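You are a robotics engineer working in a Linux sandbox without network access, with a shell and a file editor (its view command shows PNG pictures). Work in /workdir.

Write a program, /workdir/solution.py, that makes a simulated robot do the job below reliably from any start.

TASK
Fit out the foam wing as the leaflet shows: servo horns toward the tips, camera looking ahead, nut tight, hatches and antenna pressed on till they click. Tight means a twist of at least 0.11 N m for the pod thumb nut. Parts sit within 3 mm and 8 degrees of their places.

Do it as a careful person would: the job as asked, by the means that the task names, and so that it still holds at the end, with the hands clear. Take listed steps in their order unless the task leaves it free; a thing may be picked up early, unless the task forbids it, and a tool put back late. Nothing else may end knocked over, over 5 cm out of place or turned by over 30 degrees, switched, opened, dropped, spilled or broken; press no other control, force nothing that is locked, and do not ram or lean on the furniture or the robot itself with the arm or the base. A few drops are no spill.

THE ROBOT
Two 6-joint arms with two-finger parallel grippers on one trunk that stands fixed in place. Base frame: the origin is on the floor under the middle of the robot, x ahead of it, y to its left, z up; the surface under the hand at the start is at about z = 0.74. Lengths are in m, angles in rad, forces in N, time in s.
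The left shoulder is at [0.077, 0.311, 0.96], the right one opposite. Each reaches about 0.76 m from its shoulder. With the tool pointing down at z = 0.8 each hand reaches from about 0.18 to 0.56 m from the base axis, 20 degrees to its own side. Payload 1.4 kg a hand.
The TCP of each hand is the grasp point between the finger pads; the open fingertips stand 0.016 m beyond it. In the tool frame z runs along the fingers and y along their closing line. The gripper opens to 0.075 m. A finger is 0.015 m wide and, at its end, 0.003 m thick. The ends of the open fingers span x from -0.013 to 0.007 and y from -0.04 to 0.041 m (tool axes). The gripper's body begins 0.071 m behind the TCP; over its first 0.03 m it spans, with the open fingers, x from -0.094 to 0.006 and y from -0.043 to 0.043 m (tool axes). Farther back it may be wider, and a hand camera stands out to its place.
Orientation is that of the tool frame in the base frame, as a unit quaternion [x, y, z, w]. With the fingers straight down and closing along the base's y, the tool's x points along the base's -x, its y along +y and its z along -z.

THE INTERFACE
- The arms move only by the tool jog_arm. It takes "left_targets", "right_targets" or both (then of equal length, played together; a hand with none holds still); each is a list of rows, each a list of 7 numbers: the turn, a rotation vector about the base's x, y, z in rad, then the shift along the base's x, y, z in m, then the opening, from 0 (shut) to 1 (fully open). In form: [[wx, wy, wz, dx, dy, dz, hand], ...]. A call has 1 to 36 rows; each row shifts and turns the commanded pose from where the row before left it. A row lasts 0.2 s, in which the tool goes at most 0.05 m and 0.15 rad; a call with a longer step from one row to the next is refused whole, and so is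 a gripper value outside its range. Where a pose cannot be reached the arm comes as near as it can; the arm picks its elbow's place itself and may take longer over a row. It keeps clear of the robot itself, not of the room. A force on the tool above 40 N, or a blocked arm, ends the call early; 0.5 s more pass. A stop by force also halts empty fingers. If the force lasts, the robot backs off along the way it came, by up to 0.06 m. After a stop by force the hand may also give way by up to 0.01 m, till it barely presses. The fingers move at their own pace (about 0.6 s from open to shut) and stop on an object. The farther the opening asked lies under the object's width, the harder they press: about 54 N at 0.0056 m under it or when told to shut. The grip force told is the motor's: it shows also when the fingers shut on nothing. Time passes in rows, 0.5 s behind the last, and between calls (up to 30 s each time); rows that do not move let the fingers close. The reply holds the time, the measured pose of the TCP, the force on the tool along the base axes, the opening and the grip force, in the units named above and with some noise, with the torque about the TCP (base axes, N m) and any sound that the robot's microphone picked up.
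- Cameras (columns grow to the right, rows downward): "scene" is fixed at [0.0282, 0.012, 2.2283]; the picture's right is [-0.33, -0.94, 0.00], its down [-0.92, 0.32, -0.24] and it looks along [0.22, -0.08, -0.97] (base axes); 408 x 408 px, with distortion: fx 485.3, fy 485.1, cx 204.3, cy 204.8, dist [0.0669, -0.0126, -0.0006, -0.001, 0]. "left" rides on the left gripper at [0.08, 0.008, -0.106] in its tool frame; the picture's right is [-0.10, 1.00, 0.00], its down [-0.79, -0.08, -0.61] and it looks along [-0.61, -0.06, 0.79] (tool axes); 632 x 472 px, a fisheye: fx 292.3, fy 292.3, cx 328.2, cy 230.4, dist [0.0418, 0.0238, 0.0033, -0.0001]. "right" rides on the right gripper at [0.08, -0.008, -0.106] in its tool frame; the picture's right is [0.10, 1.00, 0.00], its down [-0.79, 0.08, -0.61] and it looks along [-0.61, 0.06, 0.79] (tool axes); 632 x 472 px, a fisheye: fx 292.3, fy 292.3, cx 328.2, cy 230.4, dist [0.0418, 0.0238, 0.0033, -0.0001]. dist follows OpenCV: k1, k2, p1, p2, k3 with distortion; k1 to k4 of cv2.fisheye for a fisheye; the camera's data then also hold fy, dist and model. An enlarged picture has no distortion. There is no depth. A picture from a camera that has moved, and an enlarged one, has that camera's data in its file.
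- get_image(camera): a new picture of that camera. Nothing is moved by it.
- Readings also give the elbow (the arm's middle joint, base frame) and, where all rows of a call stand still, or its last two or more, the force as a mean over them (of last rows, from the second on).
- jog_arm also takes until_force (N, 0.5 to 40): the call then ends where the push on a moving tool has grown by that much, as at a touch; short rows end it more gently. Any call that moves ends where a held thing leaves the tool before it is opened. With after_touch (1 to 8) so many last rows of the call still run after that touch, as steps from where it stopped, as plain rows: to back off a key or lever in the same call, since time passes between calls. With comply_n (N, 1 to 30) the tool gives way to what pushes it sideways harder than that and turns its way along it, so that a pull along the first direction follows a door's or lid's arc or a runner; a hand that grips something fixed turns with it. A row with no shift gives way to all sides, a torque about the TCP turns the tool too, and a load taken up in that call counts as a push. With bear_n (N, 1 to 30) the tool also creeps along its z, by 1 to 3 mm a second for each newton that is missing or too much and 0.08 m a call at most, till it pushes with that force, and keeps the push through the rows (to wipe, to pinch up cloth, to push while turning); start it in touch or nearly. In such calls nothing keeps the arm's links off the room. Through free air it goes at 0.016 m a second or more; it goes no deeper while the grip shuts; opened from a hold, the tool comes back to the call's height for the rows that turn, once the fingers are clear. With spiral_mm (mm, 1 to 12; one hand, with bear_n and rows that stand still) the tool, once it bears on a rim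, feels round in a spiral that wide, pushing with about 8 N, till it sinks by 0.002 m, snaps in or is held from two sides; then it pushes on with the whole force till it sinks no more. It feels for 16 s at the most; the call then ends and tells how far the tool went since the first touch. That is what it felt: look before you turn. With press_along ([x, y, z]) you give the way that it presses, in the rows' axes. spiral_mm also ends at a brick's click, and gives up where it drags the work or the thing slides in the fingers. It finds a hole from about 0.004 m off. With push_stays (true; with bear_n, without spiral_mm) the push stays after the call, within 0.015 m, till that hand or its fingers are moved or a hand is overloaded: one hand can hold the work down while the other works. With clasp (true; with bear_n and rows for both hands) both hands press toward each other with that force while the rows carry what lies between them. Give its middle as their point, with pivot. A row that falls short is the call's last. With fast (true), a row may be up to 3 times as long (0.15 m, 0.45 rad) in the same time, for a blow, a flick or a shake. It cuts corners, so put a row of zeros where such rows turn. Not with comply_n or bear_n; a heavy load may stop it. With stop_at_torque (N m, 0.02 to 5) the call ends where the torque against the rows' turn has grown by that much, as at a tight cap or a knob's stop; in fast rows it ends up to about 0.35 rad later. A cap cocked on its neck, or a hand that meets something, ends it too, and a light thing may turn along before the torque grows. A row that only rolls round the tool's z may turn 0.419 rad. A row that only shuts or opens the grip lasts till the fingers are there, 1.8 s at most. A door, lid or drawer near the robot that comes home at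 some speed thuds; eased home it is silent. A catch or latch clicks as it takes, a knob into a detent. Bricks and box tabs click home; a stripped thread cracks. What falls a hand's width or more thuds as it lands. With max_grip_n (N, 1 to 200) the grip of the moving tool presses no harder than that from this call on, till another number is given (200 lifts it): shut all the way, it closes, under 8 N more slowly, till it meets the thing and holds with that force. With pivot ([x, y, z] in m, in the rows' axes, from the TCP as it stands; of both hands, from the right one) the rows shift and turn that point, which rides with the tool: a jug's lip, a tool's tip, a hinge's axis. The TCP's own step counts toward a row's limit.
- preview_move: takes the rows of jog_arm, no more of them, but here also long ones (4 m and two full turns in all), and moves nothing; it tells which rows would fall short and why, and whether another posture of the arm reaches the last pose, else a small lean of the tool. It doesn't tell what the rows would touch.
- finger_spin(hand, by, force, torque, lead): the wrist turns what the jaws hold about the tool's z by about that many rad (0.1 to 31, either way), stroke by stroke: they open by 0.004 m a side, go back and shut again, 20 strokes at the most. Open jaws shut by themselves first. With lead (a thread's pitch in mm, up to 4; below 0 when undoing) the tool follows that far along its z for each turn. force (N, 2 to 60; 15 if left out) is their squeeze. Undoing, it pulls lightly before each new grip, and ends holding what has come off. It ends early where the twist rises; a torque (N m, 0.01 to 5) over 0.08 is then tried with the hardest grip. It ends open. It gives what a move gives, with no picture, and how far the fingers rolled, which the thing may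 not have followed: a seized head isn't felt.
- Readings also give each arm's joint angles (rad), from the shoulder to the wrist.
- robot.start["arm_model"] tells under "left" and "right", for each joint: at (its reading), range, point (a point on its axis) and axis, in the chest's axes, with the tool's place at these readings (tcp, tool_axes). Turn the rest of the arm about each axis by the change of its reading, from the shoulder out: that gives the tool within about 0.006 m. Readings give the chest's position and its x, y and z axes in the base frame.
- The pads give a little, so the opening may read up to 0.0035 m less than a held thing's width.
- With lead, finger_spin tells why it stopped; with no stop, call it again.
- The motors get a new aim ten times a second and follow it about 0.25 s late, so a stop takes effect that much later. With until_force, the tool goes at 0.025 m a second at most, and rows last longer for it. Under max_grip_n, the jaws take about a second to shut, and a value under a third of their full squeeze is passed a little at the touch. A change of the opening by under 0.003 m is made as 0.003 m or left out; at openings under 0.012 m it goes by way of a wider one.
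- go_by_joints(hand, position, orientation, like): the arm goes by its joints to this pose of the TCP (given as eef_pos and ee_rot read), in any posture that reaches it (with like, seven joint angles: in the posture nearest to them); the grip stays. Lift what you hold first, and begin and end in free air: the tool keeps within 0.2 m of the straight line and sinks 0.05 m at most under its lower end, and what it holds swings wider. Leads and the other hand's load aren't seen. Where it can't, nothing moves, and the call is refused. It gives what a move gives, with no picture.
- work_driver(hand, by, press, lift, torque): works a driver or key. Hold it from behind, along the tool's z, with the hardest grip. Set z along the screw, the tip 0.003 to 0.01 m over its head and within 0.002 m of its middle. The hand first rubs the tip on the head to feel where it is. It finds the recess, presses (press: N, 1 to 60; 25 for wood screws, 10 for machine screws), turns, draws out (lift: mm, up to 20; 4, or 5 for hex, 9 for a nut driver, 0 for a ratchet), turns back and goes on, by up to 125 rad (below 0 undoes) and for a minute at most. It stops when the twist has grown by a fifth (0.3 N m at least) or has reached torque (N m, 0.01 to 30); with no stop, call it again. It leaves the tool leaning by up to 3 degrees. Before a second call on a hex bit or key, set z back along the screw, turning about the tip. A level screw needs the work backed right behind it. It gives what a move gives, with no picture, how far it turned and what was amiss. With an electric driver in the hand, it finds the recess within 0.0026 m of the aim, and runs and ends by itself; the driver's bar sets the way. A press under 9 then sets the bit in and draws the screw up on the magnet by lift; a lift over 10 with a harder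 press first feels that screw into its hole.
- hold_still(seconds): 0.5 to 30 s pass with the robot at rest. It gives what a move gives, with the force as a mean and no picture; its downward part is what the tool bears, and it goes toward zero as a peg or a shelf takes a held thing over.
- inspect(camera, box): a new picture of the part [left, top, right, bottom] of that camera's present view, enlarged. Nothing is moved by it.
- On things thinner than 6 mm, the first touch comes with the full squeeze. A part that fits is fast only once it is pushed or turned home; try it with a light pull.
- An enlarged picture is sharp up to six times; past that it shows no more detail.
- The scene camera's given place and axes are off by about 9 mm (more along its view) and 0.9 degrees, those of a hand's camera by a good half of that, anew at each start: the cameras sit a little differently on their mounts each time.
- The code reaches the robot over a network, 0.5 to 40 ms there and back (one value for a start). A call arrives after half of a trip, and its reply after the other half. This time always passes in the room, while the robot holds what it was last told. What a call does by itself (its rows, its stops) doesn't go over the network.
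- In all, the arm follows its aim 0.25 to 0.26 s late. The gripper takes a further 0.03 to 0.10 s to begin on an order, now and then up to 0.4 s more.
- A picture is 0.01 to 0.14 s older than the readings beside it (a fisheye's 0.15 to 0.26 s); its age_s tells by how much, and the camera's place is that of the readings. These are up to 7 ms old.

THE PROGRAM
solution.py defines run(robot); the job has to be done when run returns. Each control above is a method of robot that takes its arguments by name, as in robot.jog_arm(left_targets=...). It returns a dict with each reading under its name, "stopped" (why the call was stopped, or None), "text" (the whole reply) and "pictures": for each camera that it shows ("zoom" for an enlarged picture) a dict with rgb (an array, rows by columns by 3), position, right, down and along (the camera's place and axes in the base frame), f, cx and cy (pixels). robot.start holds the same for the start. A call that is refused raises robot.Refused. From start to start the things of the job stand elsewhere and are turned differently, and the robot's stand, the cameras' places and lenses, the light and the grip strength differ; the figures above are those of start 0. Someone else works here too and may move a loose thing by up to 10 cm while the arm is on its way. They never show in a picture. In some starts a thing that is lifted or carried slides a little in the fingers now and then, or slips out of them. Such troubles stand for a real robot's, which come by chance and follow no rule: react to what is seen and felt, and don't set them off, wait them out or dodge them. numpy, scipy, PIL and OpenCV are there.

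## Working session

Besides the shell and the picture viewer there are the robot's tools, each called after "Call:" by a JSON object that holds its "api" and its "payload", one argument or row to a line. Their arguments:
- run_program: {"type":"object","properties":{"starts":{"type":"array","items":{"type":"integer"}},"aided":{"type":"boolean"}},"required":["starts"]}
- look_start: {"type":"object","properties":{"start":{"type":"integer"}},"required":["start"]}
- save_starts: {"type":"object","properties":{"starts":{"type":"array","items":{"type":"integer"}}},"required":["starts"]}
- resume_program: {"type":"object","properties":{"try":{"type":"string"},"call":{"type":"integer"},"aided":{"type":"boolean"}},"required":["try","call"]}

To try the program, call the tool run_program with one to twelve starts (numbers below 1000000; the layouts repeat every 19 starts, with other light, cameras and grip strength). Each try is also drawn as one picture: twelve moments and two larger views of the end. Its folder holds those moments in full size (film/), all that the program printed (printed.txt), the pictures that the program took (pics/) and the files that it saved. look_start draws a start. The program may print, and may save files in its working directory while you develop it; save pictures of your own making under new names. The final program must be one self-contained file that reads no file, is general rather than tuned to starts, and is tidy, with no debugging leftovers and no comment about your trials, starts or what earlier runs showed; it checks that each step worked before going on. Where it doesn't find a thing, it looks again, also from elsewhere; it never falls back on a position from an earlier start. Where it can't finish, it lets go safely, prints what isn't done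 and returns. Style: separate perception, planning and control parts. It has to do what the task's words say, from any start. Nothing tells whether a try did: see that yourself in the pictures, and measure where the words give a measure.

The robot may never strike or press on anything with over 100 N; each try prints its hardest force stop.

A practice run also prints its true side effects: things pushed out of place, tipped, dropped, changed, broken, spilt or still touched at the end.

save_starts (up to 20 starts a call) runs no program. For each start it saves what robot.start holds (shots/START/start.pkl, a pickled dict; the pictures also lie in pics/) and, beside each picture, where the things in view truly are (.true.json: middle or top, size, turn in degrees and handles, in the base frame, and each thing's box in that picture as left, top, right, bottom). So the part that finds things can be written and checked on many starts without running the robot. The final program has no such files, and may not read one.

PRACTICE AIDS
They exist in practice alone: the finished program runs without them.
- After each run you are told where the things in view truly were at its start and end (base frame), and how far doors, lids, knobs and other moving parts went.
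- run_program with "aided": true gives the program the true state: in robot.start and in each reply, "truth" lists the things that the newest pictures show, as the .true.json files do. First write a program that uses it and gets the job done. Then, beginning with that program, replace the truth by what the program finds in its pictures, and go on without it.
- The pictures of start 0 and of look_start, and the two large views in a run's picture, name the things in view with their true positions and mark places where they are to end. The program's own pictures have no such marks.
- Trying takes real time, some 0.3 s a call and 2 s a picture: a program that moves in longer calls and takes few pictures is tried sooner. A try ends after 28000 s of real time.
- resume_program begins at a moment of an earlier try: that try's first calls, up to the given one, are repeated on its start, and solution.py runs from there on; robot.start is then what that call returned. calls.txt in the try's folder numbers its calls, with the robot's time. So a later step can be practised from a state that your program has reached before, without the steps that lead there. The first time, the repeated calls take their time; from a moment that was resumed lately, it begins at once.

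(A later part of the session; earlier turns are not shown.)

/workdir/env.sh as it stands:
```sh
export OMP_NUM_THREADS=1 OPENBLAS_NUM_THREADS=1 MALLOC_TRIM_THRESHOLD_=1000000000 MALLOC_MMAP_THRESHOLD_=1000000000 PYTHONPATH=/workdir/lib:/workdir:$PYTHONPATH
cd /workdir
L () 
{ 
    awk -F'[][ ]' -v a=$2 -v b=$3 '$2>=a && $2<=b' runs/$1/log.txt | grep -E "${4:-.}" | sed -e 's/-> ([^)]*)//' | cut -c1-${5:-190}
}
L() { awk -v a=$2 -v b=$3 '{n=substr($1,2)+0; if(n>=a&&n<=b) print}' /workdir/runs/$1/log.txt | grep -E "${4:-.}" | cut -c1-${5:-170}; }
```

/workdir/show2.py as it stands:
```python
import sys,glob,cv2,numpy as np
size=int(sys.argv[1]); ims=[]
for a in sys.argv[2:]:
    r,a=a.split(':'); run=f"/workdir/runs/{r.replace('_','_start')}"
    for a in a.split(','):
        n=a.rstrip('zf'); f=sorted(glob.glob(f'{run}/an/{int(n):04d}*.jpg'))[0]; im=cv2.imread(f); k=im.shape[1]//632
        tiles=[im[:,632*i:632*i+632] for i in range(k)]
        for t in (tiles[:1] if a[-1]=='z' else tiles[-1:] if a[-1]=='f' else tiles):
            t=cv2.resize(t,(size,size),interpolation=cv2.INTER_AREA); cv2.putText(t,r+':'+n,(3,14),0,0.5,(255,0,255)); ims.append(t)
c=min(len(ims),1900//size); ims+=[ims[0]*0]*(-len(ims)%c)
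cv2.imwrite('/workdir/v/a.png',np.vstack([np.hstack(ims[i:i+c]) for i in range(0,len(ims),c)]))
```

```bash
cd /workdir; source env.sh; grep -E "^%Cpu" /tmp/top.log | cut -c1-60 | awk 'NR%5==2' | head -12; sed -n 40,50p /tmp/top.log | cut -c1-110; for s in 7 11 6 13; do echo "## $s"; grep -E "===== " runs/031_start$s/log.txt | grep -v -E "over|nut [0-9-]" | awk '{printf "%s%s %s|", $1,$2,$4}'; echo; tail -50 runs/031_start$s/log.txt | grep "===== end"; grep NOTE runs/031_start$s/log.txt | cut -c1-140; done
```

```text
%Cpu(s):  3.4 us,  1.1 sy,  0.0 ni, 95.3 id,  0.0 wa,  0.0 h
%Cpu(s): 52.9 us,  1.6 sy,  0.0 ni, 45.3 id,  0.0 wa,  0.0 h
%Cpu(s): 30.9 us,  2.1 sy,  0.0 ni, 66.9 id,  0.0 wa,  0.0 h
%Cpu(s): 29.8 us,  2.1 sy,  0.0 ni, 68.0 id,  0.0 wa,  0.0 h
%Cpu(s): 11.5 us,  1.0 sy,  0.0 ni, 87.5 id,  0.0 wa,  0.0 h
%Cpu(s): 29.3 us,  1.1 sy,  0.0 ni, 69.5 id,  0.0 wa,  0.0 h
%Cpu(s): 29.1 us,  1.4 sy,  0.0 ni, 69.5 id,  0.0 wa,  0.0 h
%Cpu(s): 32.6 us,  1.5 sy,  0.0 ni, 65.8 id,  0.0 wa,  0.0 h
%Cpu(s): 34.6 us,  1.0 sy,  0.0 ni, 64.1 id,  0.0 wa,  0.0 h
%Cpu(s): 41.5 us,  1.1 sy,  0.0 ni, 57.3 id,  0.0 wa,  0.0 h
%Cpu(s):  7.8 us,  0.7 sy,  0.0 ni, 91.3 id,  0.0 wa,  0.0 h
%Cpu(s):  4.0 us,  0.4 sy,  0.0 ni, 95.6 id,  0.0 wa,  0.0 h
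10262 agent     20   0   20492  16768   8732 S   0.4   0.4   0:00.57 python3.13
top - 18:35:17 up  9:20,  0 users,  load average: 0.87, 0.84, 0.69
%Cpu(s): 26.9 us,  2.1 sy,  0.0 ni, 71.0 id,  0.0 wa,  0.0 hi,  0.0 si,  0.0 st 
MiB Mem :   3984.7 total,   2749.6 free,    932.4 used,    539.1 buff/cache     
10260 agent     20   0  524492 209228  62956 R  19.5   5.1   0:42.46 python3.13
10264 agent     20   0  530356 214808  62840 S  13.2   5.3   0:53.16 python3.13
10255 agent     20   0  490596 175104  62872 S   9.6   4.3   0:39.79 python3.13
10267 agent     20   0  517344 201736  62744 R   9.5   4.9   0:54.12 python3.13
  435 root      20   0   43088  25824   5564 S   1.1   0.6   5:44.06 python3.13
10252 agent     20   0   20412  16740   8776 S   0.6   0.4   0:01.12 python3.13
10256 agent     20   0   20464  16824   8808 S   0.6   0.4   0:01.09 python3.13
## 7
[2055s] spar|[4692s] left|[74135s] right|[103177s] battery|[139226s] autopilot|[165261s] radio|[208322s] motor|[236355s] video|[262389s] satellite|[355508s] motor|[379539s] thumb|[486723s] tail|[512760s] nose|[537793s] antenna|[592876s] camera|[649991s] right|[6751025s] left|[7221081s] end|
[722 1081s] ===== end real 2209s cpu 319s mem 261
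[113 196s] NOTE the battery slipped out of the fingers
[274 408s] NOTE the satellite slipped out of the fingers
[546 812s] NOTE the antenna slipped out of the fingers
## 11
[3988s] spar|[75134s] left|[100178s] right|[126212s] battery|[149242s] autopilot|[174274s] radio|[197303s] motor|[222332s] video|[251368s] satellite|[277407s] motor|[301440s] thumb|[435668s] tail|[510759s] nose|[548810s] antenna|[7341243s] camera|[7681305s] right|[8131362s] left|[9571534s] end|
[957 1534s] ===== end real 3406s cpu 518s mem 310
[594 880s] NOTE the antenna cannot be put in as it is held
[638 950s] NOTE the antenna sticks in the wing
[646 968s] NOTE the antenna is not in its place
[690 1103s] NOTE the antenna is not to be found
[734 1243s] NOTE the antenna is not to be found
[734 1243s] NOTE the antenna is gone
[734 1243s] NOTE the antenna is gone
[734 1243s] NOTE the antenna is gone
[734 1243s] NOTE the antenna is gone
[923 1499s] NOTE the fin does not go in
## 6
[2046s] spar|[58100s] left|[85154s] right|[118225s] battery|[141255s] autopilot|[167287s] radio|[190316s] motor|[215345s] video|[244384s] satellite|[269419s] motor|[311466s] thumb|[442697s] tail|[467732s] nose|[491762s] antenna|[6531146s] camera|[6901214s] right|[7611326s] left|[7921380s] end|
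[792 1380s] ===== end real 2833s cpu 582s mem 320
[557 868s] NOTE the antenna sticks in the wing
[565 884s] NOTE the antenna is not in its place
[609 1013s] NOTE the antenna is not to be found
[653 1146s] NOTE the antenna is not to be found
[653 1146s] NOTE the antenna is gone
[653 1146s] NOTE the antenna is gone
[653 1146s] NOTE the antenna is gone
[653 1146s] NOTE the antenna is gone
[653 1146s] NOTE the antenna is gone
[703 1244s] NOTE the fin cannot be put in as it is held
[774 1357s] NOTE there is no way to take the fin
[777 1370s] NOTE there is no way to take the fin
[780 1380s] NOTE there is no way to take the fin
[782 1380s] NOTE there is no way to take the fin
[784 1380s] NOTE there is no way to take the fin
[786 1380s] NOTE there is no way to take the fin
[788 1380s] NOTE there is no way to take the fin
[790 1380s] NOTE there is no way to take the fin
[792 1380s] NOTE there is no way to take the fin
## 13
[1630s] spar|[3964s] left|[66104s] right|[114179s] battery|[156228s] autopilot|[182264s] radio|[228333s] motor|[370507s] video|[560867s] satellite|[602918s] motor|[642962s] thumb|[7841205s] tail|[8091238s] nose|[8331266s] antenna|[8931357s] camera|[9201395s] right|[9441436s] left|[9701466s] end|
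[970 1466s] ===== end real 3030s cpu 422s mem 268
[80 134s] NOTE the servo cannot be put in as it is held
[336 459s] NOTE the motor driver does not go in
[516 740s] NOTE the fingers did not close on the transmitter
[528 768s] NOTE the fingers did not close on the transmitter
[538 793s] NOTE the fingers did not close on the transmitter
[544 806s] NOTE there is no way to take the transmitter
[750 1160s] NOTE the fingers did not close on the nut
```

```bash
cd /workdir; source env.sh; L 031_start6 491 565 "plan|rel|NOTE|SEAT|heard|watch|until" 200 | sed -e 's/-> ([^)]*)//'
```

```text
[491 762s] SEAT nose hatch True out 0.6 0.78 (-0.2 0.0 0.4 | 0.1 0.2 -0.1) TRUE (-46.1 0.4 37.0) yaw -1 tilt 0 z [27, 46]
[491 762s] plan 5.8s antenna table 4.9 right tilt 40 head -47 open 27 short 0.0 > right tilt 45 head 90 open 22 short 0.0 tip (-3.2 0.0 34.9) w 17.6
[505 793s] watch True (0.5 0.0 1.6 | 0.0 0.0 -0.0)
[511 808s] plan 0.1s antenna antenna 0.3 right tilt 0 head 45 open 27 short 0.0 > right tilt 0 head 3 open 22 short 0.0 tip (-1.0 0.0 27.2) w 17.6
[522 825s] R 7r (-95.0 282.2 9.0)  F (0.8 0.1 -0.3) w16.1  rel (-0.1 0.9 33.3 | -0.4 0.1 0.3)  
[524 825s] look R wing (0.3 2.0 -1.0 | -0.8 0.2 0.1) load 0.65 (1.1 -0.1 -1.2 | -1.3 -0.2 -0.0) rel (-0.9 3.2 33.6 | 0.2 0.1 0.5) not in truth
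[525 830s] R 4r (1.2 -3.1 -16.7)  F (-0.3 0.1 0.4) w16.1  rel (1.1 0.8 20.0 | 0.4 -0.1 0.2)  
[527 830s] look R wing (0.1 -0.5 0.1 | -0.0 0.0 0.0) load 0.60 (0.4 0.0 -0.7 | 0.2 -0.1 -0.0) rel (0.8 0.2 20.8 | 0.2 -0.2 0.3) not in truth
[528 832s] R 3r (-0.8 -0.3 -8.9)  F (-0.1 0.7 3.3) w16.1  rel (0.7 -0.6 11.6 | 0.3 -0.2 0.3)  
[530 832s] look R wing (-0.1 -0.4 -0.2 | -0.1 0.0 -0.1) load 0.47 (0.3 -0.0 -0.4 | 0.1 -0.2 0.1) rel (0.5 -1.1 11.7 | 0.2 -0.3 0.2) not in truth
[531 836s] R 3r (-0.6 1.0 -2.3)  F (0.3 0.3 3.6) w16.1  rel (0.3 -0.5 11.7 | 0.2 -0.4 0.3)  
[532 837s] R 3r (-0.3 0.5 -5.8)  F (0.0 -0.1 3.7) w16.1  rel (-0.1 0.5 10.0 | 0.2 -0.4 0.3)  
[533 840s] R 19r (0.0 0.0 -95.0)  F (0.5 0.0 0.0) w16.1  rel (-0.9 1.1 11.9 | 1.3 0.4 0.3) {'until_force': 27} stopped in row 11 (right hand): the force on the tool changed by as
[535 840s] look R wing (0.4 -1.1 0.8 | -0.0 0.2 -0.1) load 0.46 (0.3 -0.1 -0.5 | 0.5 0.9 -0.0) rel (-1.7 -0.3 13.2 | 0.8 1.5 0.2) not in truth
[536 843s] R 2r (-0.1 -0.1 22.2)  F (-0.8 -0.9 -0.5) w16.1  rel (-1.2 -0.5 27.3 | 0.8 1.5 0.2)  
[538 843s] look R wing (0.3 0.6 -1.0 | 0.1 -0.1 -0.0) load 0.63 (0.2 -0.0 -0.4 | -0.1 0.0 0.0) rel (-1.0 0.2 26.7 | 0.9 1.4 0.1) not in truth
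[540 843s] look R wing (-0.0 0.0 0.0 | -0.0 -0.0 0.0) load 0.63 (0.1 -0.0 -0.2 | 0.0 -0.0 0.0) rel (-1.1 0.2 26.9 | 0.9 1.3 0.1) not in truth
[541 846s] R 4r (0.2 0.5 -9.8)  F (0.2 0.6 -0.5) w16.1  rel (2.3 0.7 21.1 | -0.2 -0.8 0.2)  
[543 846s] look R wing (0.0 -0.4 0.1 | -0.0 0.0 0.1) load 0.58 (0.0 -0.0 -0.1 | -0.0 -0.0 -0.0) rel (2.3 0.3 21.3 | -0.2 -0.8 0.3) not in truth
[544 848s] R 3r (-1.7 -0.4 -9.4)  F (1.1 0.2 -0.3) w16.1  rel (0.3 -0.0 13.5 | -0.1 -0.1 0.2)  
[546 848s] look R wing (-0.2 0.5 0.3 | -0.1 -0.1 0.1) load 0.49 (0.1 0.0 -0.1 | 0.1 -0.1 -0.0) rel (0.2 0.3 13.8 | -0.3 -0.3 0.2) not in truth
[547 853s] R 3r (-0.2 -0.3 -4.4)  F (0.3 0.5 1.9) w16.1  rel (0.5 0.4 12.9 | -0.2 -0.4 0.4)  
[548 854s] R 3r (-0.4 -0.4 -7.0)  F (-0.2 0.3 5.6) w16.1  rel (0.4 0.6 11.2 | -0.0 -0.5 0.4)  
[549 857s] R 19r (0.0 0.0 -95.0)  F (1.3 1.3 1.6) w16.3   {'until_force': 27} stops so far: 1, the hardest at 40 N stopped in row 14 (right hand): the force on the tool passed it
[557 868s] NOTE the antenna sticks in the wing
[559 868s] SEAT antenna False out 0.0 0.43 (0.0 0.0 0.0 | 0.0 0.0 0.0) not in truth
[562 875s] SEAT antenna False out 0.0 0.43 (0.0 0.0 0.0 | 0.0 0.0 0.0) not in truth
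[565 884s] SEAT antenna False out 0.0 0.43 (0.0 0.0 0.0 | 0.0 0.0 0.0) not in truth
[565 884s] NOTE the antenna is not in its place
```

```bash
cd /workdir; source env.sh; L 031_start6 549 557 "." 330 | sed -e 's/-> ([^)]*)//' ; echo; L 031_start13 860 893 "rel|NOTE|SEAT|heard|watch|until" 230 | sed -e 's/-> ([^)]*)//' -e 's/not in truth//'; python3 show2.py 470 031_6:524z,530z,535z,546z 031_6:552z,559z; grep -n "def make_antenna" -A8 src/c_catalogue.py; grep -n "def make_transmitter" -A8 src/c_catalogue.py
```

```text
[549 857s] R 19r (0.0 0.0 -95.0)  F (1.3 1.3 1.6) w16.3   {'until_force': 27} stops so far: 1, the hardest at 40 N stopped in row 14 (right hand): the force on the tool passed its limit at 40 N (the readings are from after the stop); the commanded pose is now the measured one
[551 857s] look R wing (14.6 -1.1 1.1 | -0.1 0.6 3.6) load 0.64 (4.0 0.3 2.9 | 0.6 -16.3 0.1)  
[552 861s] R 2r (-0.1 -0.0 22.2)  F (1.0 -0.1 -0.3) w16.3    stops so far: 1, the hardest at 40 N
[554 861s] look R wing (-0.8 0.2 -2.0 | 0.0 -0.5 0.0) load 0.43 (0.2 -0.0 0.2 | -0.2 3.7 -0.1)  
[555 866s] R 3r (3.8 1.8 -14.3)  F (1.0 0.3 -0.4) w16.3    stops so far: 1, the hardest at 40 N
[556 867s] R 1r (0.0 0.0 0.0)  F (-0.5 -0.2 -0.6) w39.3    stops so far: 1, the hardest at 40 N
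[557 868s] R 4r (-0.1 -0.9 45.5)  F (1.0 -0.4 -1.4) w39.3    stops so far: 1, the hardest at 40 N
[557 868s] NOTE the antenna sticks in the wing

[878 1340s] R 8r (-35.5 343.7 7.2)  F (-1.0 0.4 0.4) w16.2  rel (1.2 -0.8 31.0 | -0.1 -0.2 0.1)  
[880 1340s] look R wing (0.8 1.4 0.8 | -0.7 0.1 0.0) load 0.67 (0.9 -0.1 0.6 | -0.7 -0.1 -0.1) rel (1.1 0.5 31.2 | -0.2 -0.1 0.2) 
[881 1344s] R 4r (-1.0 -0.4 -14.4)  F (-0.1 -0.1 -0.9) w16.2  rel (-0.5 1.0 20.9 | 0.0 -0.2 0.3)  
[883 1344s] look R wing (0.1 -0.7 0.2 | -0.0 0.0 -0.1) load 0.56 (-0.1 0.0 0.1 | 0.0 0.0 0.0) rel (-0.4 0.3 21.0 | -0.0 -0.2 0.2) 
[884 1349s] R 3r (0.5 -0.3 -9.1)  F (-0.5 0.2 0.3) w16.2  rel (1.4 0.2 12.1 | -0.0 -0.3 0.1)  
[886 1349s] look R wing (-0.4 0.6 -0.1 | 0.0 0.0 0.1) load 0.51 (-0.2 0.0 0.3 | -0.0 0.1 0.0) rel (1.2 0.8 11.7 | 0.0 -0.2 0.2) 
[887 1351s] R 3r (-1.2 -0.8 -2.3)  F (-0.4 -0.4 0.1) w16.2  rel (-1.1 -0.2 8.2 | -0.1 -0.1 0.3)  
[888 1352s] R 3r (1.1 0.1 -2.3)  F (-1.1 -1.2 0.7) w16.2  rel (-0.5 -0.7 5.6 | -0.2 0.0 0.2)  
[889 1355s] R 19r (0.0 0.0 -95.0)  F (-0.6 0.1 5.1) w16.2  rel (-2.7 0.1 1.0 | 0.3 0.6 0.4) {'until_force': 27} heard: snap stopped in row 10 (right hand): the force on the tool changed by as much as was ask
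[893 1357s] SEAT antenna True out 0.3 0.56 (-0.6 -0.6 0.2 | -0.2 0.4 -0.0) 
170:def make_antenna():
171-    return Shape([lathe([(6, 0), (6, 9.8)], "gold", sides=16), lathe([(5.7, 9.8), (5.7, 18), (4.3, 19.8)], "black", sides=16),
172-                  lathe([(2.5, 19.8), (2.5, 26.6)], "black", sides=12, creases=False),
173-                  lathe([(3, 26.6), (8.8, 30.7), (8.8, 42.5), (7, 45)], "white", sides=16)])
174-
175-
176-def make_tray():
177-    """The floor and the four walls, with the edges of the rim and of the label."""
178-    def rim(inset):
125:def make_transmitter():
126-    ribs = [box(-12, 12, y - 0.75, y + 0.75, 10, 12.5, "purple", outline=False) for y in (-11.5, -8.3, 8.3, 11.5)]
127-    return Shape([block(28, 28, 0, 10, "purple", 1), lathe([(5.3, 10), (5.3, 14)], "gold", sides=6, outline=False),
128-                  lathe([(3, 14), (3, 20.6), (2.15, 22)], "gold", sides=14)] + ribs)
129-
130-
131-def make_camera():
132-    lens = shift(-4.7, 0, 16.3) @ turn(Y, -75.6 * DEG)
133-    return Shape([block(18, 20, 0, 8.2, "teal", 0.8), box(-4.7, 9, -9.45, 9.45, 8.2, 24.9, "black", 1),Traceback (most recent call last):
  File "/workdir/show2.py", line 6, in <module>
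    n=a.rstrip('zf'); f=sorted(glob.glob(f'{run}/an/{int(n):04d}*.jpg'))[0]; im=cv2.imread(f); k=im.shape[1]//632
                        ~~~~~~~~~~~~~~~~~~~~~~~~~~~~~~~~~~~~~~~~~~~~~~~~^^^
IndexError: list index out of range
```

View /workdir/v/a.png

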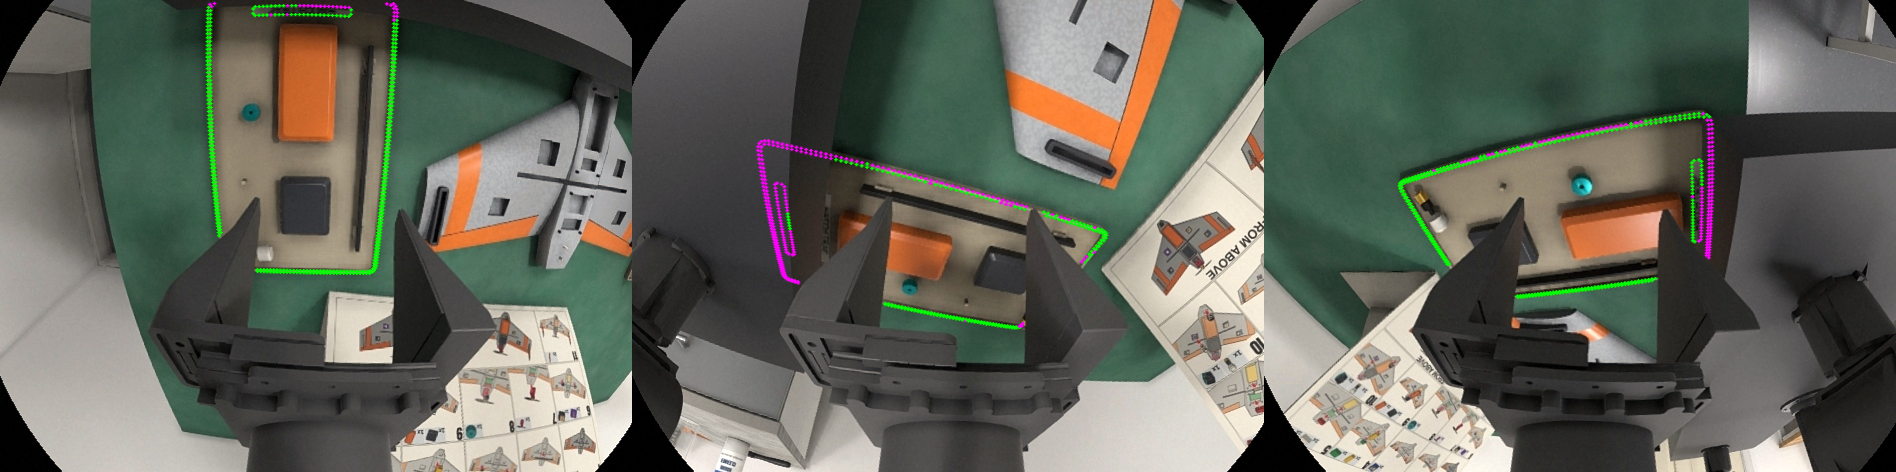

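```bash
cd /workdir; source env.sh; sed -i 's/^size=int/import os; os.path.exists("\/workdir\/v\/a.png") and os.remove("\/workdir\/v\/a.png")\nsize=int/' show2.py; python3 show2.py 470 031_6:524z,530z,535z,546z,551z,559z 031_13:880z,886z; L 031_start11 575 646 "plan|rel|NOTE|SEAT|heard|watch|until" 200 | sed -e 's/-> ([^)]*)//' -e 's/not in truth//'
```

```text
[578 864s] R 7r (1.7 297.0 8.4)  F (-1.8 -1.3 -0.4) w16.0  rel (1.3 1.7 32.7 | 0.1 -0.1 0.4)  
[580 864s] look R wing (9.8 9.3 -2.4 | -0.6 -0.1 0.2) load 0.66 (0.6 -0.1 0.9 | -0.1 0.0 -0.0) rel (10.6 10.4 29.4 | -0.4 -0.2 0.6) 
[581 867s] R 4r (-10.1 -11.0 -12.5)  F (0.7 -0.1 0.3) w16.0  rel (0.2 -0.5 14.5 | -0.7 -0.0 0.5)  
[583 867s] look R wing (-0.4 0.3 0.0 | -0.0 0.0 0.1) load 0.48 (0.3 -0.1 -0.5 | -0.1 -0.0 -0.0) rel (-0.5 -0.2 15.0 | -0.6 0.0 0.6) 
[584 870s] R 3r (0.5 -0.2 -3.1)  F (0.3 0.1 -0.1) w16.0  rel (-0.9 -1.5 11.7 | -0.4 0.1 0.6)  
[586 870s] look R wing (-0.0 -0.2 -0.1 | -0.0 -0.0 0.0) load 0.48 (0.3 -0.0 -0.4 | 0.1 -0.1 0.0) rel (-1.1 -1.7 12.1 | -0.5 -0.0 0.6) 
[587 872s] R 3r (1.1 1.7 -2.6)  F (-0.5 0.0 0.1) w16.1  rel (1.2 -0.1 11.5 | -0.3 -0.2 0.6)  
[588 873s] R 3r (-1.2 0.1 -5.5)  F (0.4 0.6 2.9) w16.1  rel (2.6 1.2 10.3 | 0.1 -0.8 0.4)  
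[589 876s] R 19r (0.0 0.0 -95.0)  F (0.7 -0.1 2.7) w16.2  rel (11.9 1.4 6.2 | 1.4 -1.5 0.1) {'until_force': 27} stopped in row 14 (right hand): the force on the tool changed by a
[591 876s] look R wing (3.6 -1.6 1.9 | -0.0 0.5 0.1) load 0.60 (-2.6 -0.2 -0.1 | 2.8 41.0 -1.0) rel (-10.8 -2.9 17.8 | -1.5 40.0 1.6) 
[592 880s] R 2r (-0.0 -0.0 21.9)  F (-0.2 -0.4 0.4) w16.2  rel (-15.6 -4.0 33.3 | -1.9 40.4 1.6)  
[594 880s] look R wing (-0.9 0.8 -1.7 | -0.0 -0.4 0.0) load 0.65 (1.1 -0.0 -1.6 | 0.0 -1.5 -0.2) rel (-16.5 -3.4 32.4 | -2.0 38.4 1.7) 
[594 880s] NOTE the antenna cannot be put in as it is held
[600 893s] watch True (-2.3 -0.0 1.7 | -0.0 1.3 -0.0)
[606 904s] plan 0.2s antenna antenna 1.1 right tilt 0 head 0 open 27 short 0.0 > right tilt 0 head 32 open 22 short 0.0 tip (-1.0 0.0 27.2) w 17.6
[616 915s] R 7r (-73.8 284.3 9.0)  F (-0.2 0.1 -0.4) w16.0  rel (2.8 1.1 35.6 | 0.2 -0.7 -0.1)  
[618 915s] look R wing (-2.0 -1.7 -2.8 | -0.9 0.1 0.3) load 0.63 (0.6 -0.1 0.2 | 0.8 -0.0 -0.0) rel (0.5 -2.1 32.6 | -1.3 -1.0 0.3) 
[619 920s] R 4r (0.2 1.2 -15.7)  F (-0.1 0.6 -0.7) w16.0  rel (0.6 1.8 17.9 | -0.2 -0.4 0.4)  
[621 920s] look R wing (0.5 -0.4 0.2 | -0.1 -0.0 0.0) load 0.53 (0.3 -0.0 -0.4 | -0.1 -0.1 -0.0) rel (0.9 1.2 18.6 | -0.2 -0.4 0.4) 
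[622 926s] R 3r (-0.9 -1.2 -6.6)  F (0.9 1.0 1.9) w16.0  rel (0.3 -0.4 14.8 | -0.2 -0.4 0.4)  
[624 926s] look R wing (-0.1 -0.0 0.8 | 0.0 0.1 -0.0) load 0.49 (0.3 -0.1 -0.4 | -0.1 -0.1 -0.0) rel (-0.1 -0.5 16.0 | 0.0 -0.3 0.4) 
[625 929s] R 3r (0.1 0.5 -6.5)  F (-0.7 0.1 4.0) w16.0  rel (-0.3 0.0 14.6 | 0.1 -0.4 0.4)  
[626 930s] R 3r (0.3 -0.0 -8.6)  F (-0.1 0.0 9.0) w16.0  rel (-0.1 0.4 13.3 | 0.2 -0.5 0.4)  
[627 934s] R 19r (0.0 0.0 -95.0)  F (-0.5 -3.0 30.3) w16.1   {'until_force': 27} 
[634 943s] look R wing (14.5 3.8 2.3 | 0.1 0.2 2.4) load 0.55 (-5.6 0.1 4.2 | -0.6 40.7 0.1) rel (17.5 13.3 -19.0 | -12.2 26.3 3.1) 
[635 947s] R 2r (0.4 0.8 -5.2)  F (0.9 -0.5 8.4) w16.1  rel (2.6 10.3 -21.6 | -11.8 26.4 0.7)  
[638 950s] NOTE the antenna sticks in the wing
[640 950s] SEAT antenna False out 0.0 0.55 (0.0 0.0 0.0 | 0.0 0.0 0.0) 
[643 958s] SEAT antenna False out 0.0 0.55 (0.0 0.0 0.0 | 0.0 0.0 0.0) 
[646 968s] SEAT antenna False out 0.0 0.55 (0.0 0.0 0.0 | 0.0 0.0 0.0) 
[646 968s] NOTE the antenna is not in its place
```

View /workdir/v/a.png

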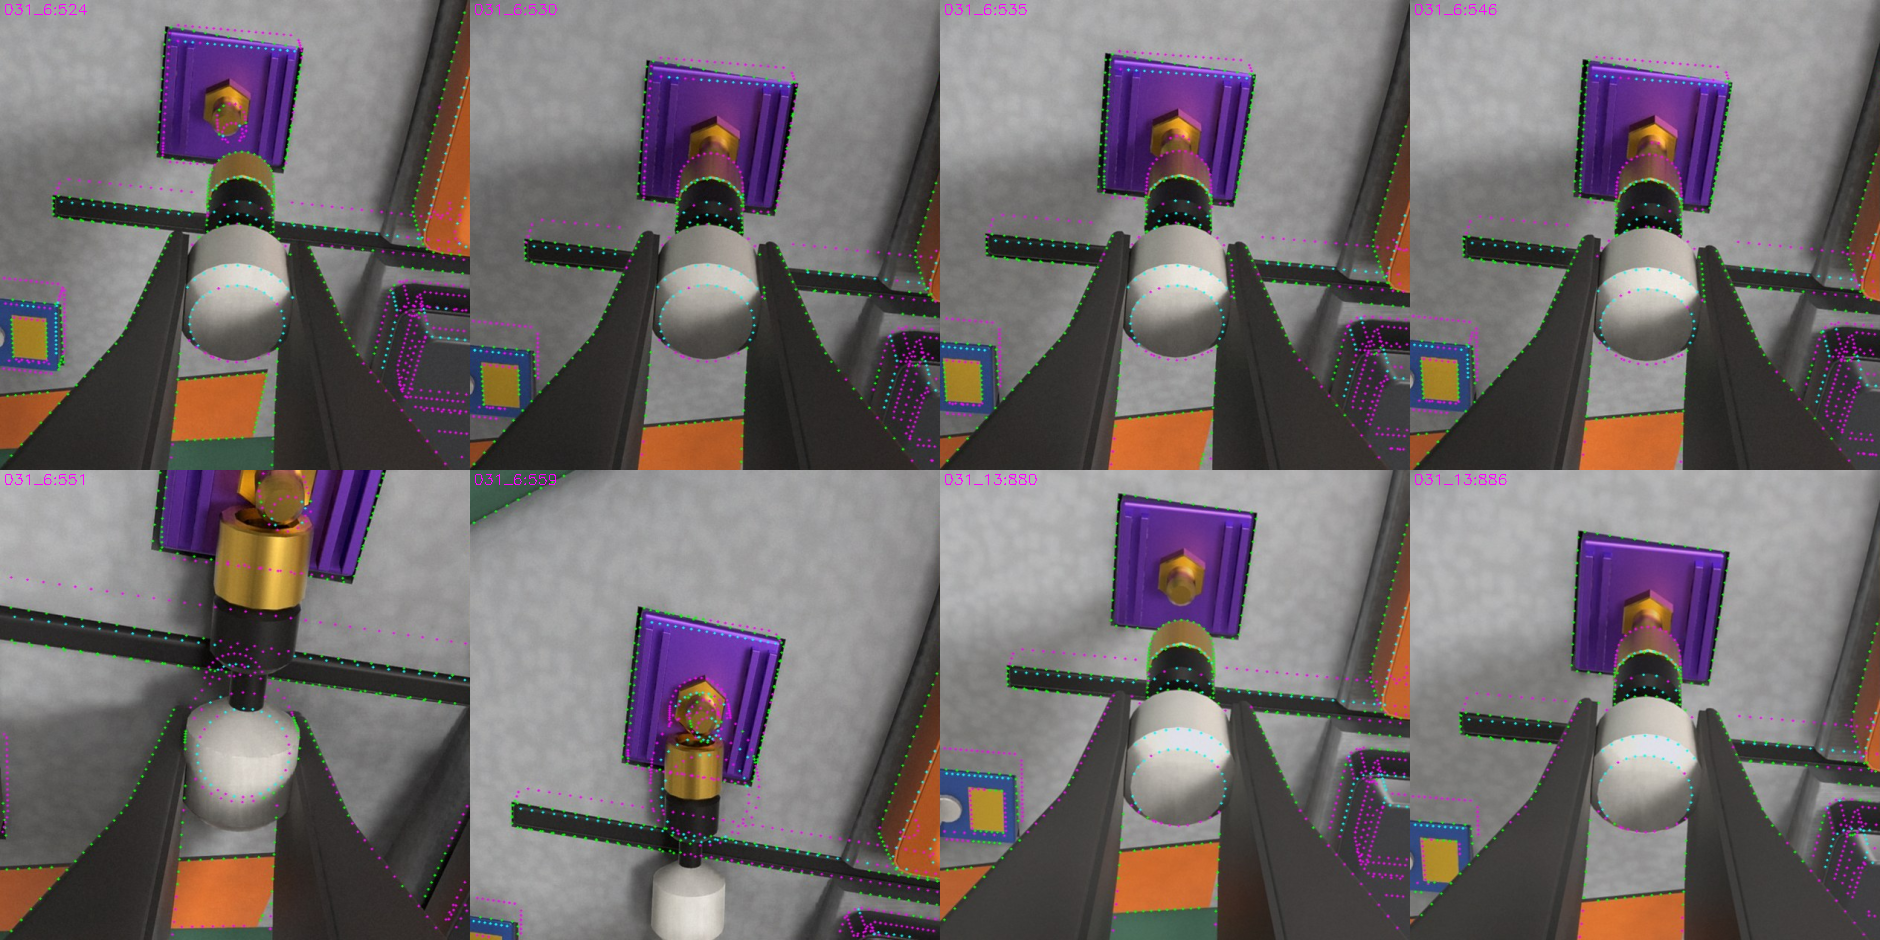

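```bash
cd /workdir; source env.sh; F='plan|rel|NOTE|SEAT|heard|watch|locate'; L 031_start13 944 971 "$F" 200 | sed -e 's/-> ([^)]*)//' ; echo; L 031_start11 39 75 "$F" 200 | sed -e 's/-> ([^)]*)//'; echo; L 031_start6 690 774 "plan|NOTE|SEAT|heard|watch|locate|look" 200 | sed -e 's/-> ([^)]*)//'
```

```text
[944 1436s] SEAT right fin True out -0.9 0.75 (-0.3 -0.6 -1.2 | -0.7 0.5 -0.4) TRUE (84.7 -201.9 42.0) yaw -1 tilt 0 z [3, 81]
[944 1436s] plan 0.2s left fin left fin 1.3 left tilt 15 head -1 open 13 short 0.0 > left tilt 15 head -4 open 12 short 0.0 tip (18.9 0.0 61.4) w 4.0
[948 1443s] locate 1.4s fin True 0.65 (-1.2 1.4 0.9 | -0.0 -0.0 -0.4) up 1.00 oriented True
[954 1452s] L 2r (-14.8 -75.1 0.3)  F (-1.1 1.2 0.3) w3.0  rel (1.4 -1.1 43.6 | -0.1 -0.4 0.0)  
[956 1452s] look L wing (-0.2 0.7 -1.0 | 0.2 -0.1 0.1) load 0.78 (0.2 -0.1 0.1 | 0.2 0.3 0.3) rel (0.8 -0.4 42.4 | 0.0 -0.2 -0.2) TRUE (88.6 201.8 85.0) yaw -1 tilt 0 z [46, 124]
[957 1454s] L 4r (-0.5 -1.6 -16.0)  F (-1.8 1.8 -0.4) w3.0  rel (-3.6 -1.7 28.3 | 0.3 2.6 -0.4)  
[959 1454s] look L wing (-0.2 -0.1 0.2 | 0.0 -0.1 -0.0) load 0.72 (0.0 0.0 -0.0 | -0.0 0.0 0.0) rel (-3.7 -1.7 28.5 | 0.3 2.5 -0.4) TRUE (86.6 200.7 71.0) yaw -1 tilt 3 z [30, 111]
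[960 1456s] L 3r (0.5 0.2 -7.2)  F (0.9 -0.7 0.3) w3.0  rel (-3.2 -0.4 23.1 | -0.0 2.8 0.2)  
[961 1457s] L 3r (-0.9 -1.6 -5.1)  F (1.5 -0.7 0.4) w3.0  rel (-3.5 -1.8 18.6 | -0.0 2.9 0.2)  
[962 1458s] L 4r (6.8 4.6 -3.1)  F (-0.7 0.4 1.1) w3.0  rel (-2.9 0.7 16.1 | -0.4 3.6 0.3)  
[963 1460s] L 4r (-4.4 -0.0 0.6)  F (0.5 -0.9 3.2) w3.0  rel (-2.7 -0.8 16.8 | -0.5 0.5 -0.3)  
[964 1461s] L 3r (-0.6 -0.7 -17.7)  F (-0.1 0.3 8.6) w3.0  rel (1.0 -1.0 12.1 | -0.4 -0.4 -0.4)  
[965 1462s] L 2r (-0.4 -1.4 -13.3)  F (0.5 0.2 8.1) w3.2  rel (10.9 -1.6 -0.0 | -0.1 -2.4 0.1)  
[970 1466s] SEAT left fin True out 1.5 0.71 (-0.9 0.0 1.1 | -0.2 0.9 0.4) TRUE (88.0 203.5 47.0) yaw 1 tilt 7 z [4, 90]

[50 102s] plan 1.0s spar spar 2.4 right tilt 0 head 2 open 14 short 0.0 > right tilt 0 head 90 open 12 short 13.5 tip (0.0 -1.0 5.6) w 5.0
[54 109s] locate 2.5s spar True 0.64 (-0.6 0.1 0.3 | 0.0 0.0 0.1) up 1.00 oriented True
[60 121s] R 13r (57.9 291.5 3.4)  F (-1.0 -1.1 -1.0) w3.9  rel (2.4 -0.7 43.2 | 0.5 -0.0 -0.1)  
[62 121s] look R wing (0.5 -2.8 -5.1 | -1.4 -0.4 0.3) load 0.81 (-0.1 0.8 -0.1 | 0.7 0.5 0.2) rel (2.5 -4.2 38.2 | -1.5 -1.1 -0.0) TRUE (24.0 -4.0 55.0) yaw -180 tilt 1 z [47, 64]
[63 124s] R 4r (-4.0 0.8 -12.1)  F (-1.1 -1.7 -1.0) w3.9  rel (-2.6 -5.0 25.3 | -3.0 -0.1 0.3)  
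[65 124s] look R wing (1.1 -0.9 -0.3 | 0.1 -0.0 -0.1) load 0.85 (0.1 -0.9 0.2 | -2.7 -0.4 -0.1) rel (-1.6 -5.8 24.8 | -2.5 2.6 0.2) TRUE (21.0 -5.0 42.0) yaw -180 tilt 3 z [31, 53]
[66 126s] R 3r (-1.4 2.0 -4.8)  F (-0.1 -0.3 0.9) w3.9  rel (-3.4 -3.6 18.8 | -3.2 0.3 -0.4)  
[67 127s] R 3r (1.2 -0.4 -2.3)  F (1.2 0.2 0.0) w3.9  rel (-1.8 -3.3 16.5 | -2.8 0.1 -0.1)  
[68 128s] R 4r (4.8 6.4 -2.5)  F (-0.2 -1.6 0.2) w3.9  rel (3.0 3.0 17.2 | -2.7 -0.1 -0.1)  
[69 130s] R 5r (0.4 -0.6 -3.3)  F (0.6 1.4 2.0) w3.9  rel (4.8 3.3 15.2 | -1.0 -0.5 0.2)  
[70 131s] R 3r (0.2 -0.4 -5.7)  F (-1.3 -2.0 2.6) w3.9  rel (4.7 3.4 12.9 | 0.2 -0.0 -0.1)  
[71 132s] R 2r (-1.0 -0.9 -3.4)  F (0.5 1.7 4.3) w3.9  rel (4.6 3.8 12.6 | 0.4 -0.2 -0.1)  
[75 134s] SEAT spar True out 1.6 0.87 (-0.4 -0.3 0.7 | -0.5 -0.4 -0.0) TRUE (25.0 4.0 33.0) yaw -180 tilt 0 z [27, 39]
[75 134s] plan 3.6s left servo left servo 2.0 left tilt 15 head -59 open 33 short 0.0 > left tilt 15 head -0 open 28 short 5.2 tip (0.6 0.0 7.7) w 24.0
[75 134s] plan 3.5s left servo left servo 3.2 left tilt 15 head 89 open 32 short 0.0 > left tilt 15 head -90 open 27 short 6.9 tip (0.0 -3.8 7.6) w 23.0

[690 1214s] look R wing (1.0 0.3 -4.4 | 0.2 0.3 -0.3)
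[690 1214s] SEAT camera True out -0.4 0.54 (-0.3 0.6 -0.5 | 0.6 -0.1 -0.7) TRUE (-127.0 1.0 32.0) yaw 0 tilt 0 z [19, 46]
[690 1214s] plan 3.3s right fin right fin 5.5 left tilt 60 head -1 open 13 short 0.0 > left tilt 60 head -2 open 12 short 0.0 tip (22.9 0.0 48.8) w 4.0
[690 1214s] plan 2.3s right fin right fin 5.5 left tilt 60 head -1 open 13 short 0.0 > left tilt 60 head -2 open 12 short 0.0 tip (22.9 0.0 48.8) w 4.0
[694 1231s] look L NO WING (1.1 -2.0 3.5 | -0.2 0.1 -0.5)
[694 1231s] locate 2.2s fin True 0.43 (-10.2 0.1 1.4 | 0.0 -0.0 1.0) up 1.00 oriented True
[703 1244s] look L wing (-3.3 2.4 -9.9 | 0.7 0.2 -0.4) load 0.65 (-0.8 0.8 -0.0 | 0.8 0.1 -0.5) rel (-2.6 3.9 35.7 | -0.6 0.1 -1.2) TRUE (90.0 -199.0 77.0) yaw -1 tilt 0 z [38, 116]
[703 1244s] NOTE the fin cannot be put in as it is held
[706 1251s] look L NO WING (0.1 0.2 9.7 | -0.6 -0.2 -0.1) load 0.52 (-0.0 0.1 0.0 | -2.0 0.1 0.6)  
[712 1259s] plan 1.2s right fin right fin 7.4 left tilt 75 head -1 open 13 short 0.0 > left tilt 75 head -1 open 12 short 10.1 tip (28.4 0.0 72.0) w 4.0
[712 1259s] plan 1.3s right fin right fin 6.5 left tilt 75 head -0 open 13 short 0.0 > left tilt 75 head -1 open 12 short 10.1 tip (28.4 0.0 72.0) w 4.0
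[715 1262s] look L NO WING (-0.1 -0.3 -0.6 | -0.0 0.0 0.1)
[715 1262s] locate 1.8s fin False 0.52 (0.0 0.0 0.0 | 0.0 0.0 0.0) up 1.00 oriented True
[715 1262s] plan 1.8s right fin right fin 7.4 left tilt 75 head -1 open 13 short 0.0 > left tilt 75 head -1 open 12 short 10.1 tip (28.4 0.0 72.0) w 4.0
[715 1262s] plan 2.1s right fin table inf
[718 1273s] look L wing (-0.9 -0.4 0.9 | 0.1 -0.2 -0.3)
[718 1273s] locate 2.3s fin True 0.50 (0.1 0.3 1.0 | -0.0 -0.0 0.0) up 1.00 oriented True
[729 1287s] look L wing (1.5 0.2 -9.9 | 0.7 0.2 0.1) load 0.80 (0.3 -0.2 0.0 | 0.1 -0.4 -0.2) rel (-2.2 -1.4 29.8 | 0.6 0.2 -0.6) TRUE (83.0 -204.0 72.0) yaw -1 tilt 1 z [33, 112]
[732 1290s] look L wing (-0.2 -0.1 0.0 | -0.1 0.1 0.0) load 0.81 (0.3 -0.0 -0.1 | -0.0 -0.2 -0.1) rel (-1.6 -0.4 29.1 | -0.3 2.4 0.6) TRUE (83.0 -202.0 71.0) yaw 1 tilt 3 z [30, 112]
[742 1301s] look L wing (0.5 1.4 0.1 | -0.0 0.0 0.1) load 0.81 (0.1 0.0 -0.1 | 0.0 0.0 -0.0) rel (7.3 1.4 43.0 | 1.1 0.0 0.1) TRUE (92.0 -202.0 85.0) yaw 0 tilt 1 z [46, 124]
[745 1303s] look L wing (0.4 -0.1 -0.2 | -0.0 -0.0 -0.0) load 0.81 (0.0 0.0 -0.1 | -0.0 0.1 -0.0) rel (2.0 -0.3 41.5 | -0.2 -0.4 -0.0) TRUE (87.0 -202.0 84.0) yaw 0 tilt 0 z [44, 123]
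[748 1309s] look R wing (2.9 -2.1 3.3 | 0.6 -0.2 0.9)
[748 1309s] watch True (-0.0 0.0 -1.1 | 0.0 0.3 -0.0)
[752 1316s] look L wing (0.4 0.5 0.6 | 0.0 -0.1 -0.0) load 0.81 (0.1 0.2 0.0 | 0.2 -0.3 -0.2) rel (6.0 1.3 33.9 | -0.9 -3.7 0.1) TRUE (89.0 -201.0 77.0) yaw 0 tilt 3 z [36, 118]
[761 1326s] look L wing (3.5 1.4 -0.4 | -0.1 0.1 0.9)
[761 1326s] SEAT right fin True out 0.8 0.81 (0.1 0.2 0.5 | 2.0 -0.3 -0.2) TRUE (84.6 -203.6 42.0) yaw 0 tilt 2 z [3, 81]
[761 1326s] plan 7.0s left fin table inf
[764 1339s] look L wing (-1.1 0.8 9.5 | -0.4 -0.2 0.9)
[764 1339s] locate 2.6s fin True 0.69 (-1.8 -1.3 0.9 | 0.0 0.7 0.0) up 0.00 oriented True
[774 1357s] look L wing (-2.2 -1.6 -0.9 | -0.2 0.1 -0.3)
[774 1357s] plan 3.5s left fin table inf
[774 1357s] NOTE there is no way to take the fin
```

```bash
cd /workdir; source env.sh; for s in 7 11 13; do echo "## $s"; grep -E "plan .* fin|locate .* fin|SEAT .* fin|NOTE.* fin" runs/031_start$s/log.txt | cut -c1-175; done; python3 show2.py 470 031_11:65z,75z,75f 031_13:970z 031_6:694z,703z,706z,774z
```

```text
## 7
[113 196s] NOTE the battery slipped out of the fingers
[274 408s] NOTE the satellite slipped out of the fingers
[546 812s] NOTE the antenna slipped out of the fingers
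[649 991s] plan 1.0s right fin right fin 4.0 right tilt 60 head -0 open 13 short 0.0 > right tilt 60 head 1 open 12 short 0.0 tip (22.9 0.0 48.8) w 4.0
[649 991s] plan 2.6s right fin left fin 6.3 left tilt 15 head 0 open 13 short 0.0 > left tilt 15 head 1 open 12 short 0.0 tip (18.9 0.0 61.4) w 4.0
[652 1000s] locate 1.0s fin True 0.63 (-0.3 -0.7 2.6 | 3.9 0.0 0.3) up 1.00 oriented True
[675 1025s] SEAT right fin True out 0.0 0.76 (-0.4 -0.1 -0.4 | 3.3 0.7 -0.2) TRUE (87.5 -203.5 42.0) yaw 0 tilt 4 z [3, 81]
[676 1028s] plan 0.4s left fin left fin 1.3 left tilt 15 head 0 open 13 short 0.0 > left tilt 15 head 1 open 12 short 0.0 tip (18.9 0.0 61.4) w 4.0
[680 1034s] locate 1.3s fin True 0.67 (-1.4 1.1 0.9 | -0.0 -0.0 -0.4) up 1.00 oriented True
[722 1081s] SEAT left fin True out -0.2 0.76 (-0.1 -0.6 -0.8 | 0.0 -0.8 0.1) TRUE (84.5 201.6 42.0) yaw 0 tilt 0 z [3, 81]
## 11
[768 1305s] plan 0.5s right fin right fin 2.9 left tilt 45 head 0 open 13 short 0.0 > left tilt 45 head -2 open 12 short 0.0 tip (22.7 0.0 48.2) w 4.0
[768 1305s] plan 0.1s right fin right fin 2.9 left tilt 45 head 2 open 13 short 0.0 > left tilt 45 head -2 open 12 short 0.0 tip (22.7 0.0 48.2) w 4.0
[771 1312s] locate 1.8s fin True 0.43 (0.4 0.3 0.3 | 0.1 0.0 -0.1) up 1.00 oriented True
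[813 1362s] SEAT right fin True out 0.4 0.72 (-0.8 -0.7 -0.3 | -3.5 1.1 1.7) TRUE (87.0 -199.2 42.0) yaw 0 tilt 4 z [3, 81]
[814 1365s] plan 0.1s left fin left fin 1.4 left tilt 15 head -1 open 13 short 0.0 > left tilt 15 head -2 open 12 short 0.0 tip (18.9 0.0 61.4) w 4.0
[817 1368s] locate 1.4s fin True 0.69 (-0.7 0.3 1.4 | -0.2 -0.0 0.1) up 1.00 oriented True
[923 1499s] NOTE the fin does not go in
[931 1509s] plan 0.3s left fin left fin 3.5 left tilt 45 head 0 open 13 short 0.0 > left tilt 45 head -2 open 12 short 0.0 tip (22.6 0.0 59.1) w 4.0
[934 1511s] locate 1.4s fin True 0.66 (-1.1 -0.8 0.4 | -1.3 0.1 -1.1) up 1.00 oriented True
[957 1534s] SEAT left fin True out -0.2 0.79 (0.1 0.4 -0.3 | 0.0 0.1 0.1) TRUE (86.0 203.1 42.0) yaw 0 tilt 0 z [3, 81]
## 13
[516 740s] NOTE the fingers did not close on the transmitter
[528 768s] NOTE the fingers did not close on the transmitter
[538 793s] NOTE the fingers did not close on the transmitter
[750 1160s] NOTE the fingers did not close on the nut
[920 1395s] plan 1.0s right fin right fin 4.0 right tilt 60 head -1 open 13 short 0.0 > right tilt 60 head -5 open 12 short 0.0 tip (25.5 0.0 47.3) w 4.0
[920 1395s] plan 2.0s right fin right fin 5.3 right tilt 60 head -1 open 13 short 0.0 > right tilt 60 head -5 open 12 short 0.0 tip (22.9 0.0 48.8) w 4.0
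[924 1409s] locate 1.7s fin True 0.43 (0.3 -0.1 1.4 | -0.0 -0.0 -1.8) up 1.00 oriented True
[944 1436s] SEAT right fin True out -0.9 0.75 (-0.3 -0.6 -1.2 | -0.7 0.5 -0.4) TRUE (84.7 -201.9 42.0) yaw -1 tilt 0 z [3, 81]
[944 1436s] plan 0.2s left fin left fin 1.3 left tilt 15 head -1 open 13 short 0.0 > left tilt 15 head -4 open 12 short 0.0 tip (18.9 0.0 61.4) w 4.0
[948 1443s] locate 1.4s fin True 0.65 (-1.2 1.4 0.9 | -0.0 -0.0 -0.4) up 1.00 oriented True
[970 1466s] SEAT left fin True out 1.5 0.71 (-0.9 0.0 1.1 | -0.2 0.9 0.4) TRUE (88.0 203.5 47.0) yaw 1 tilt 7 z [4, 90]
```

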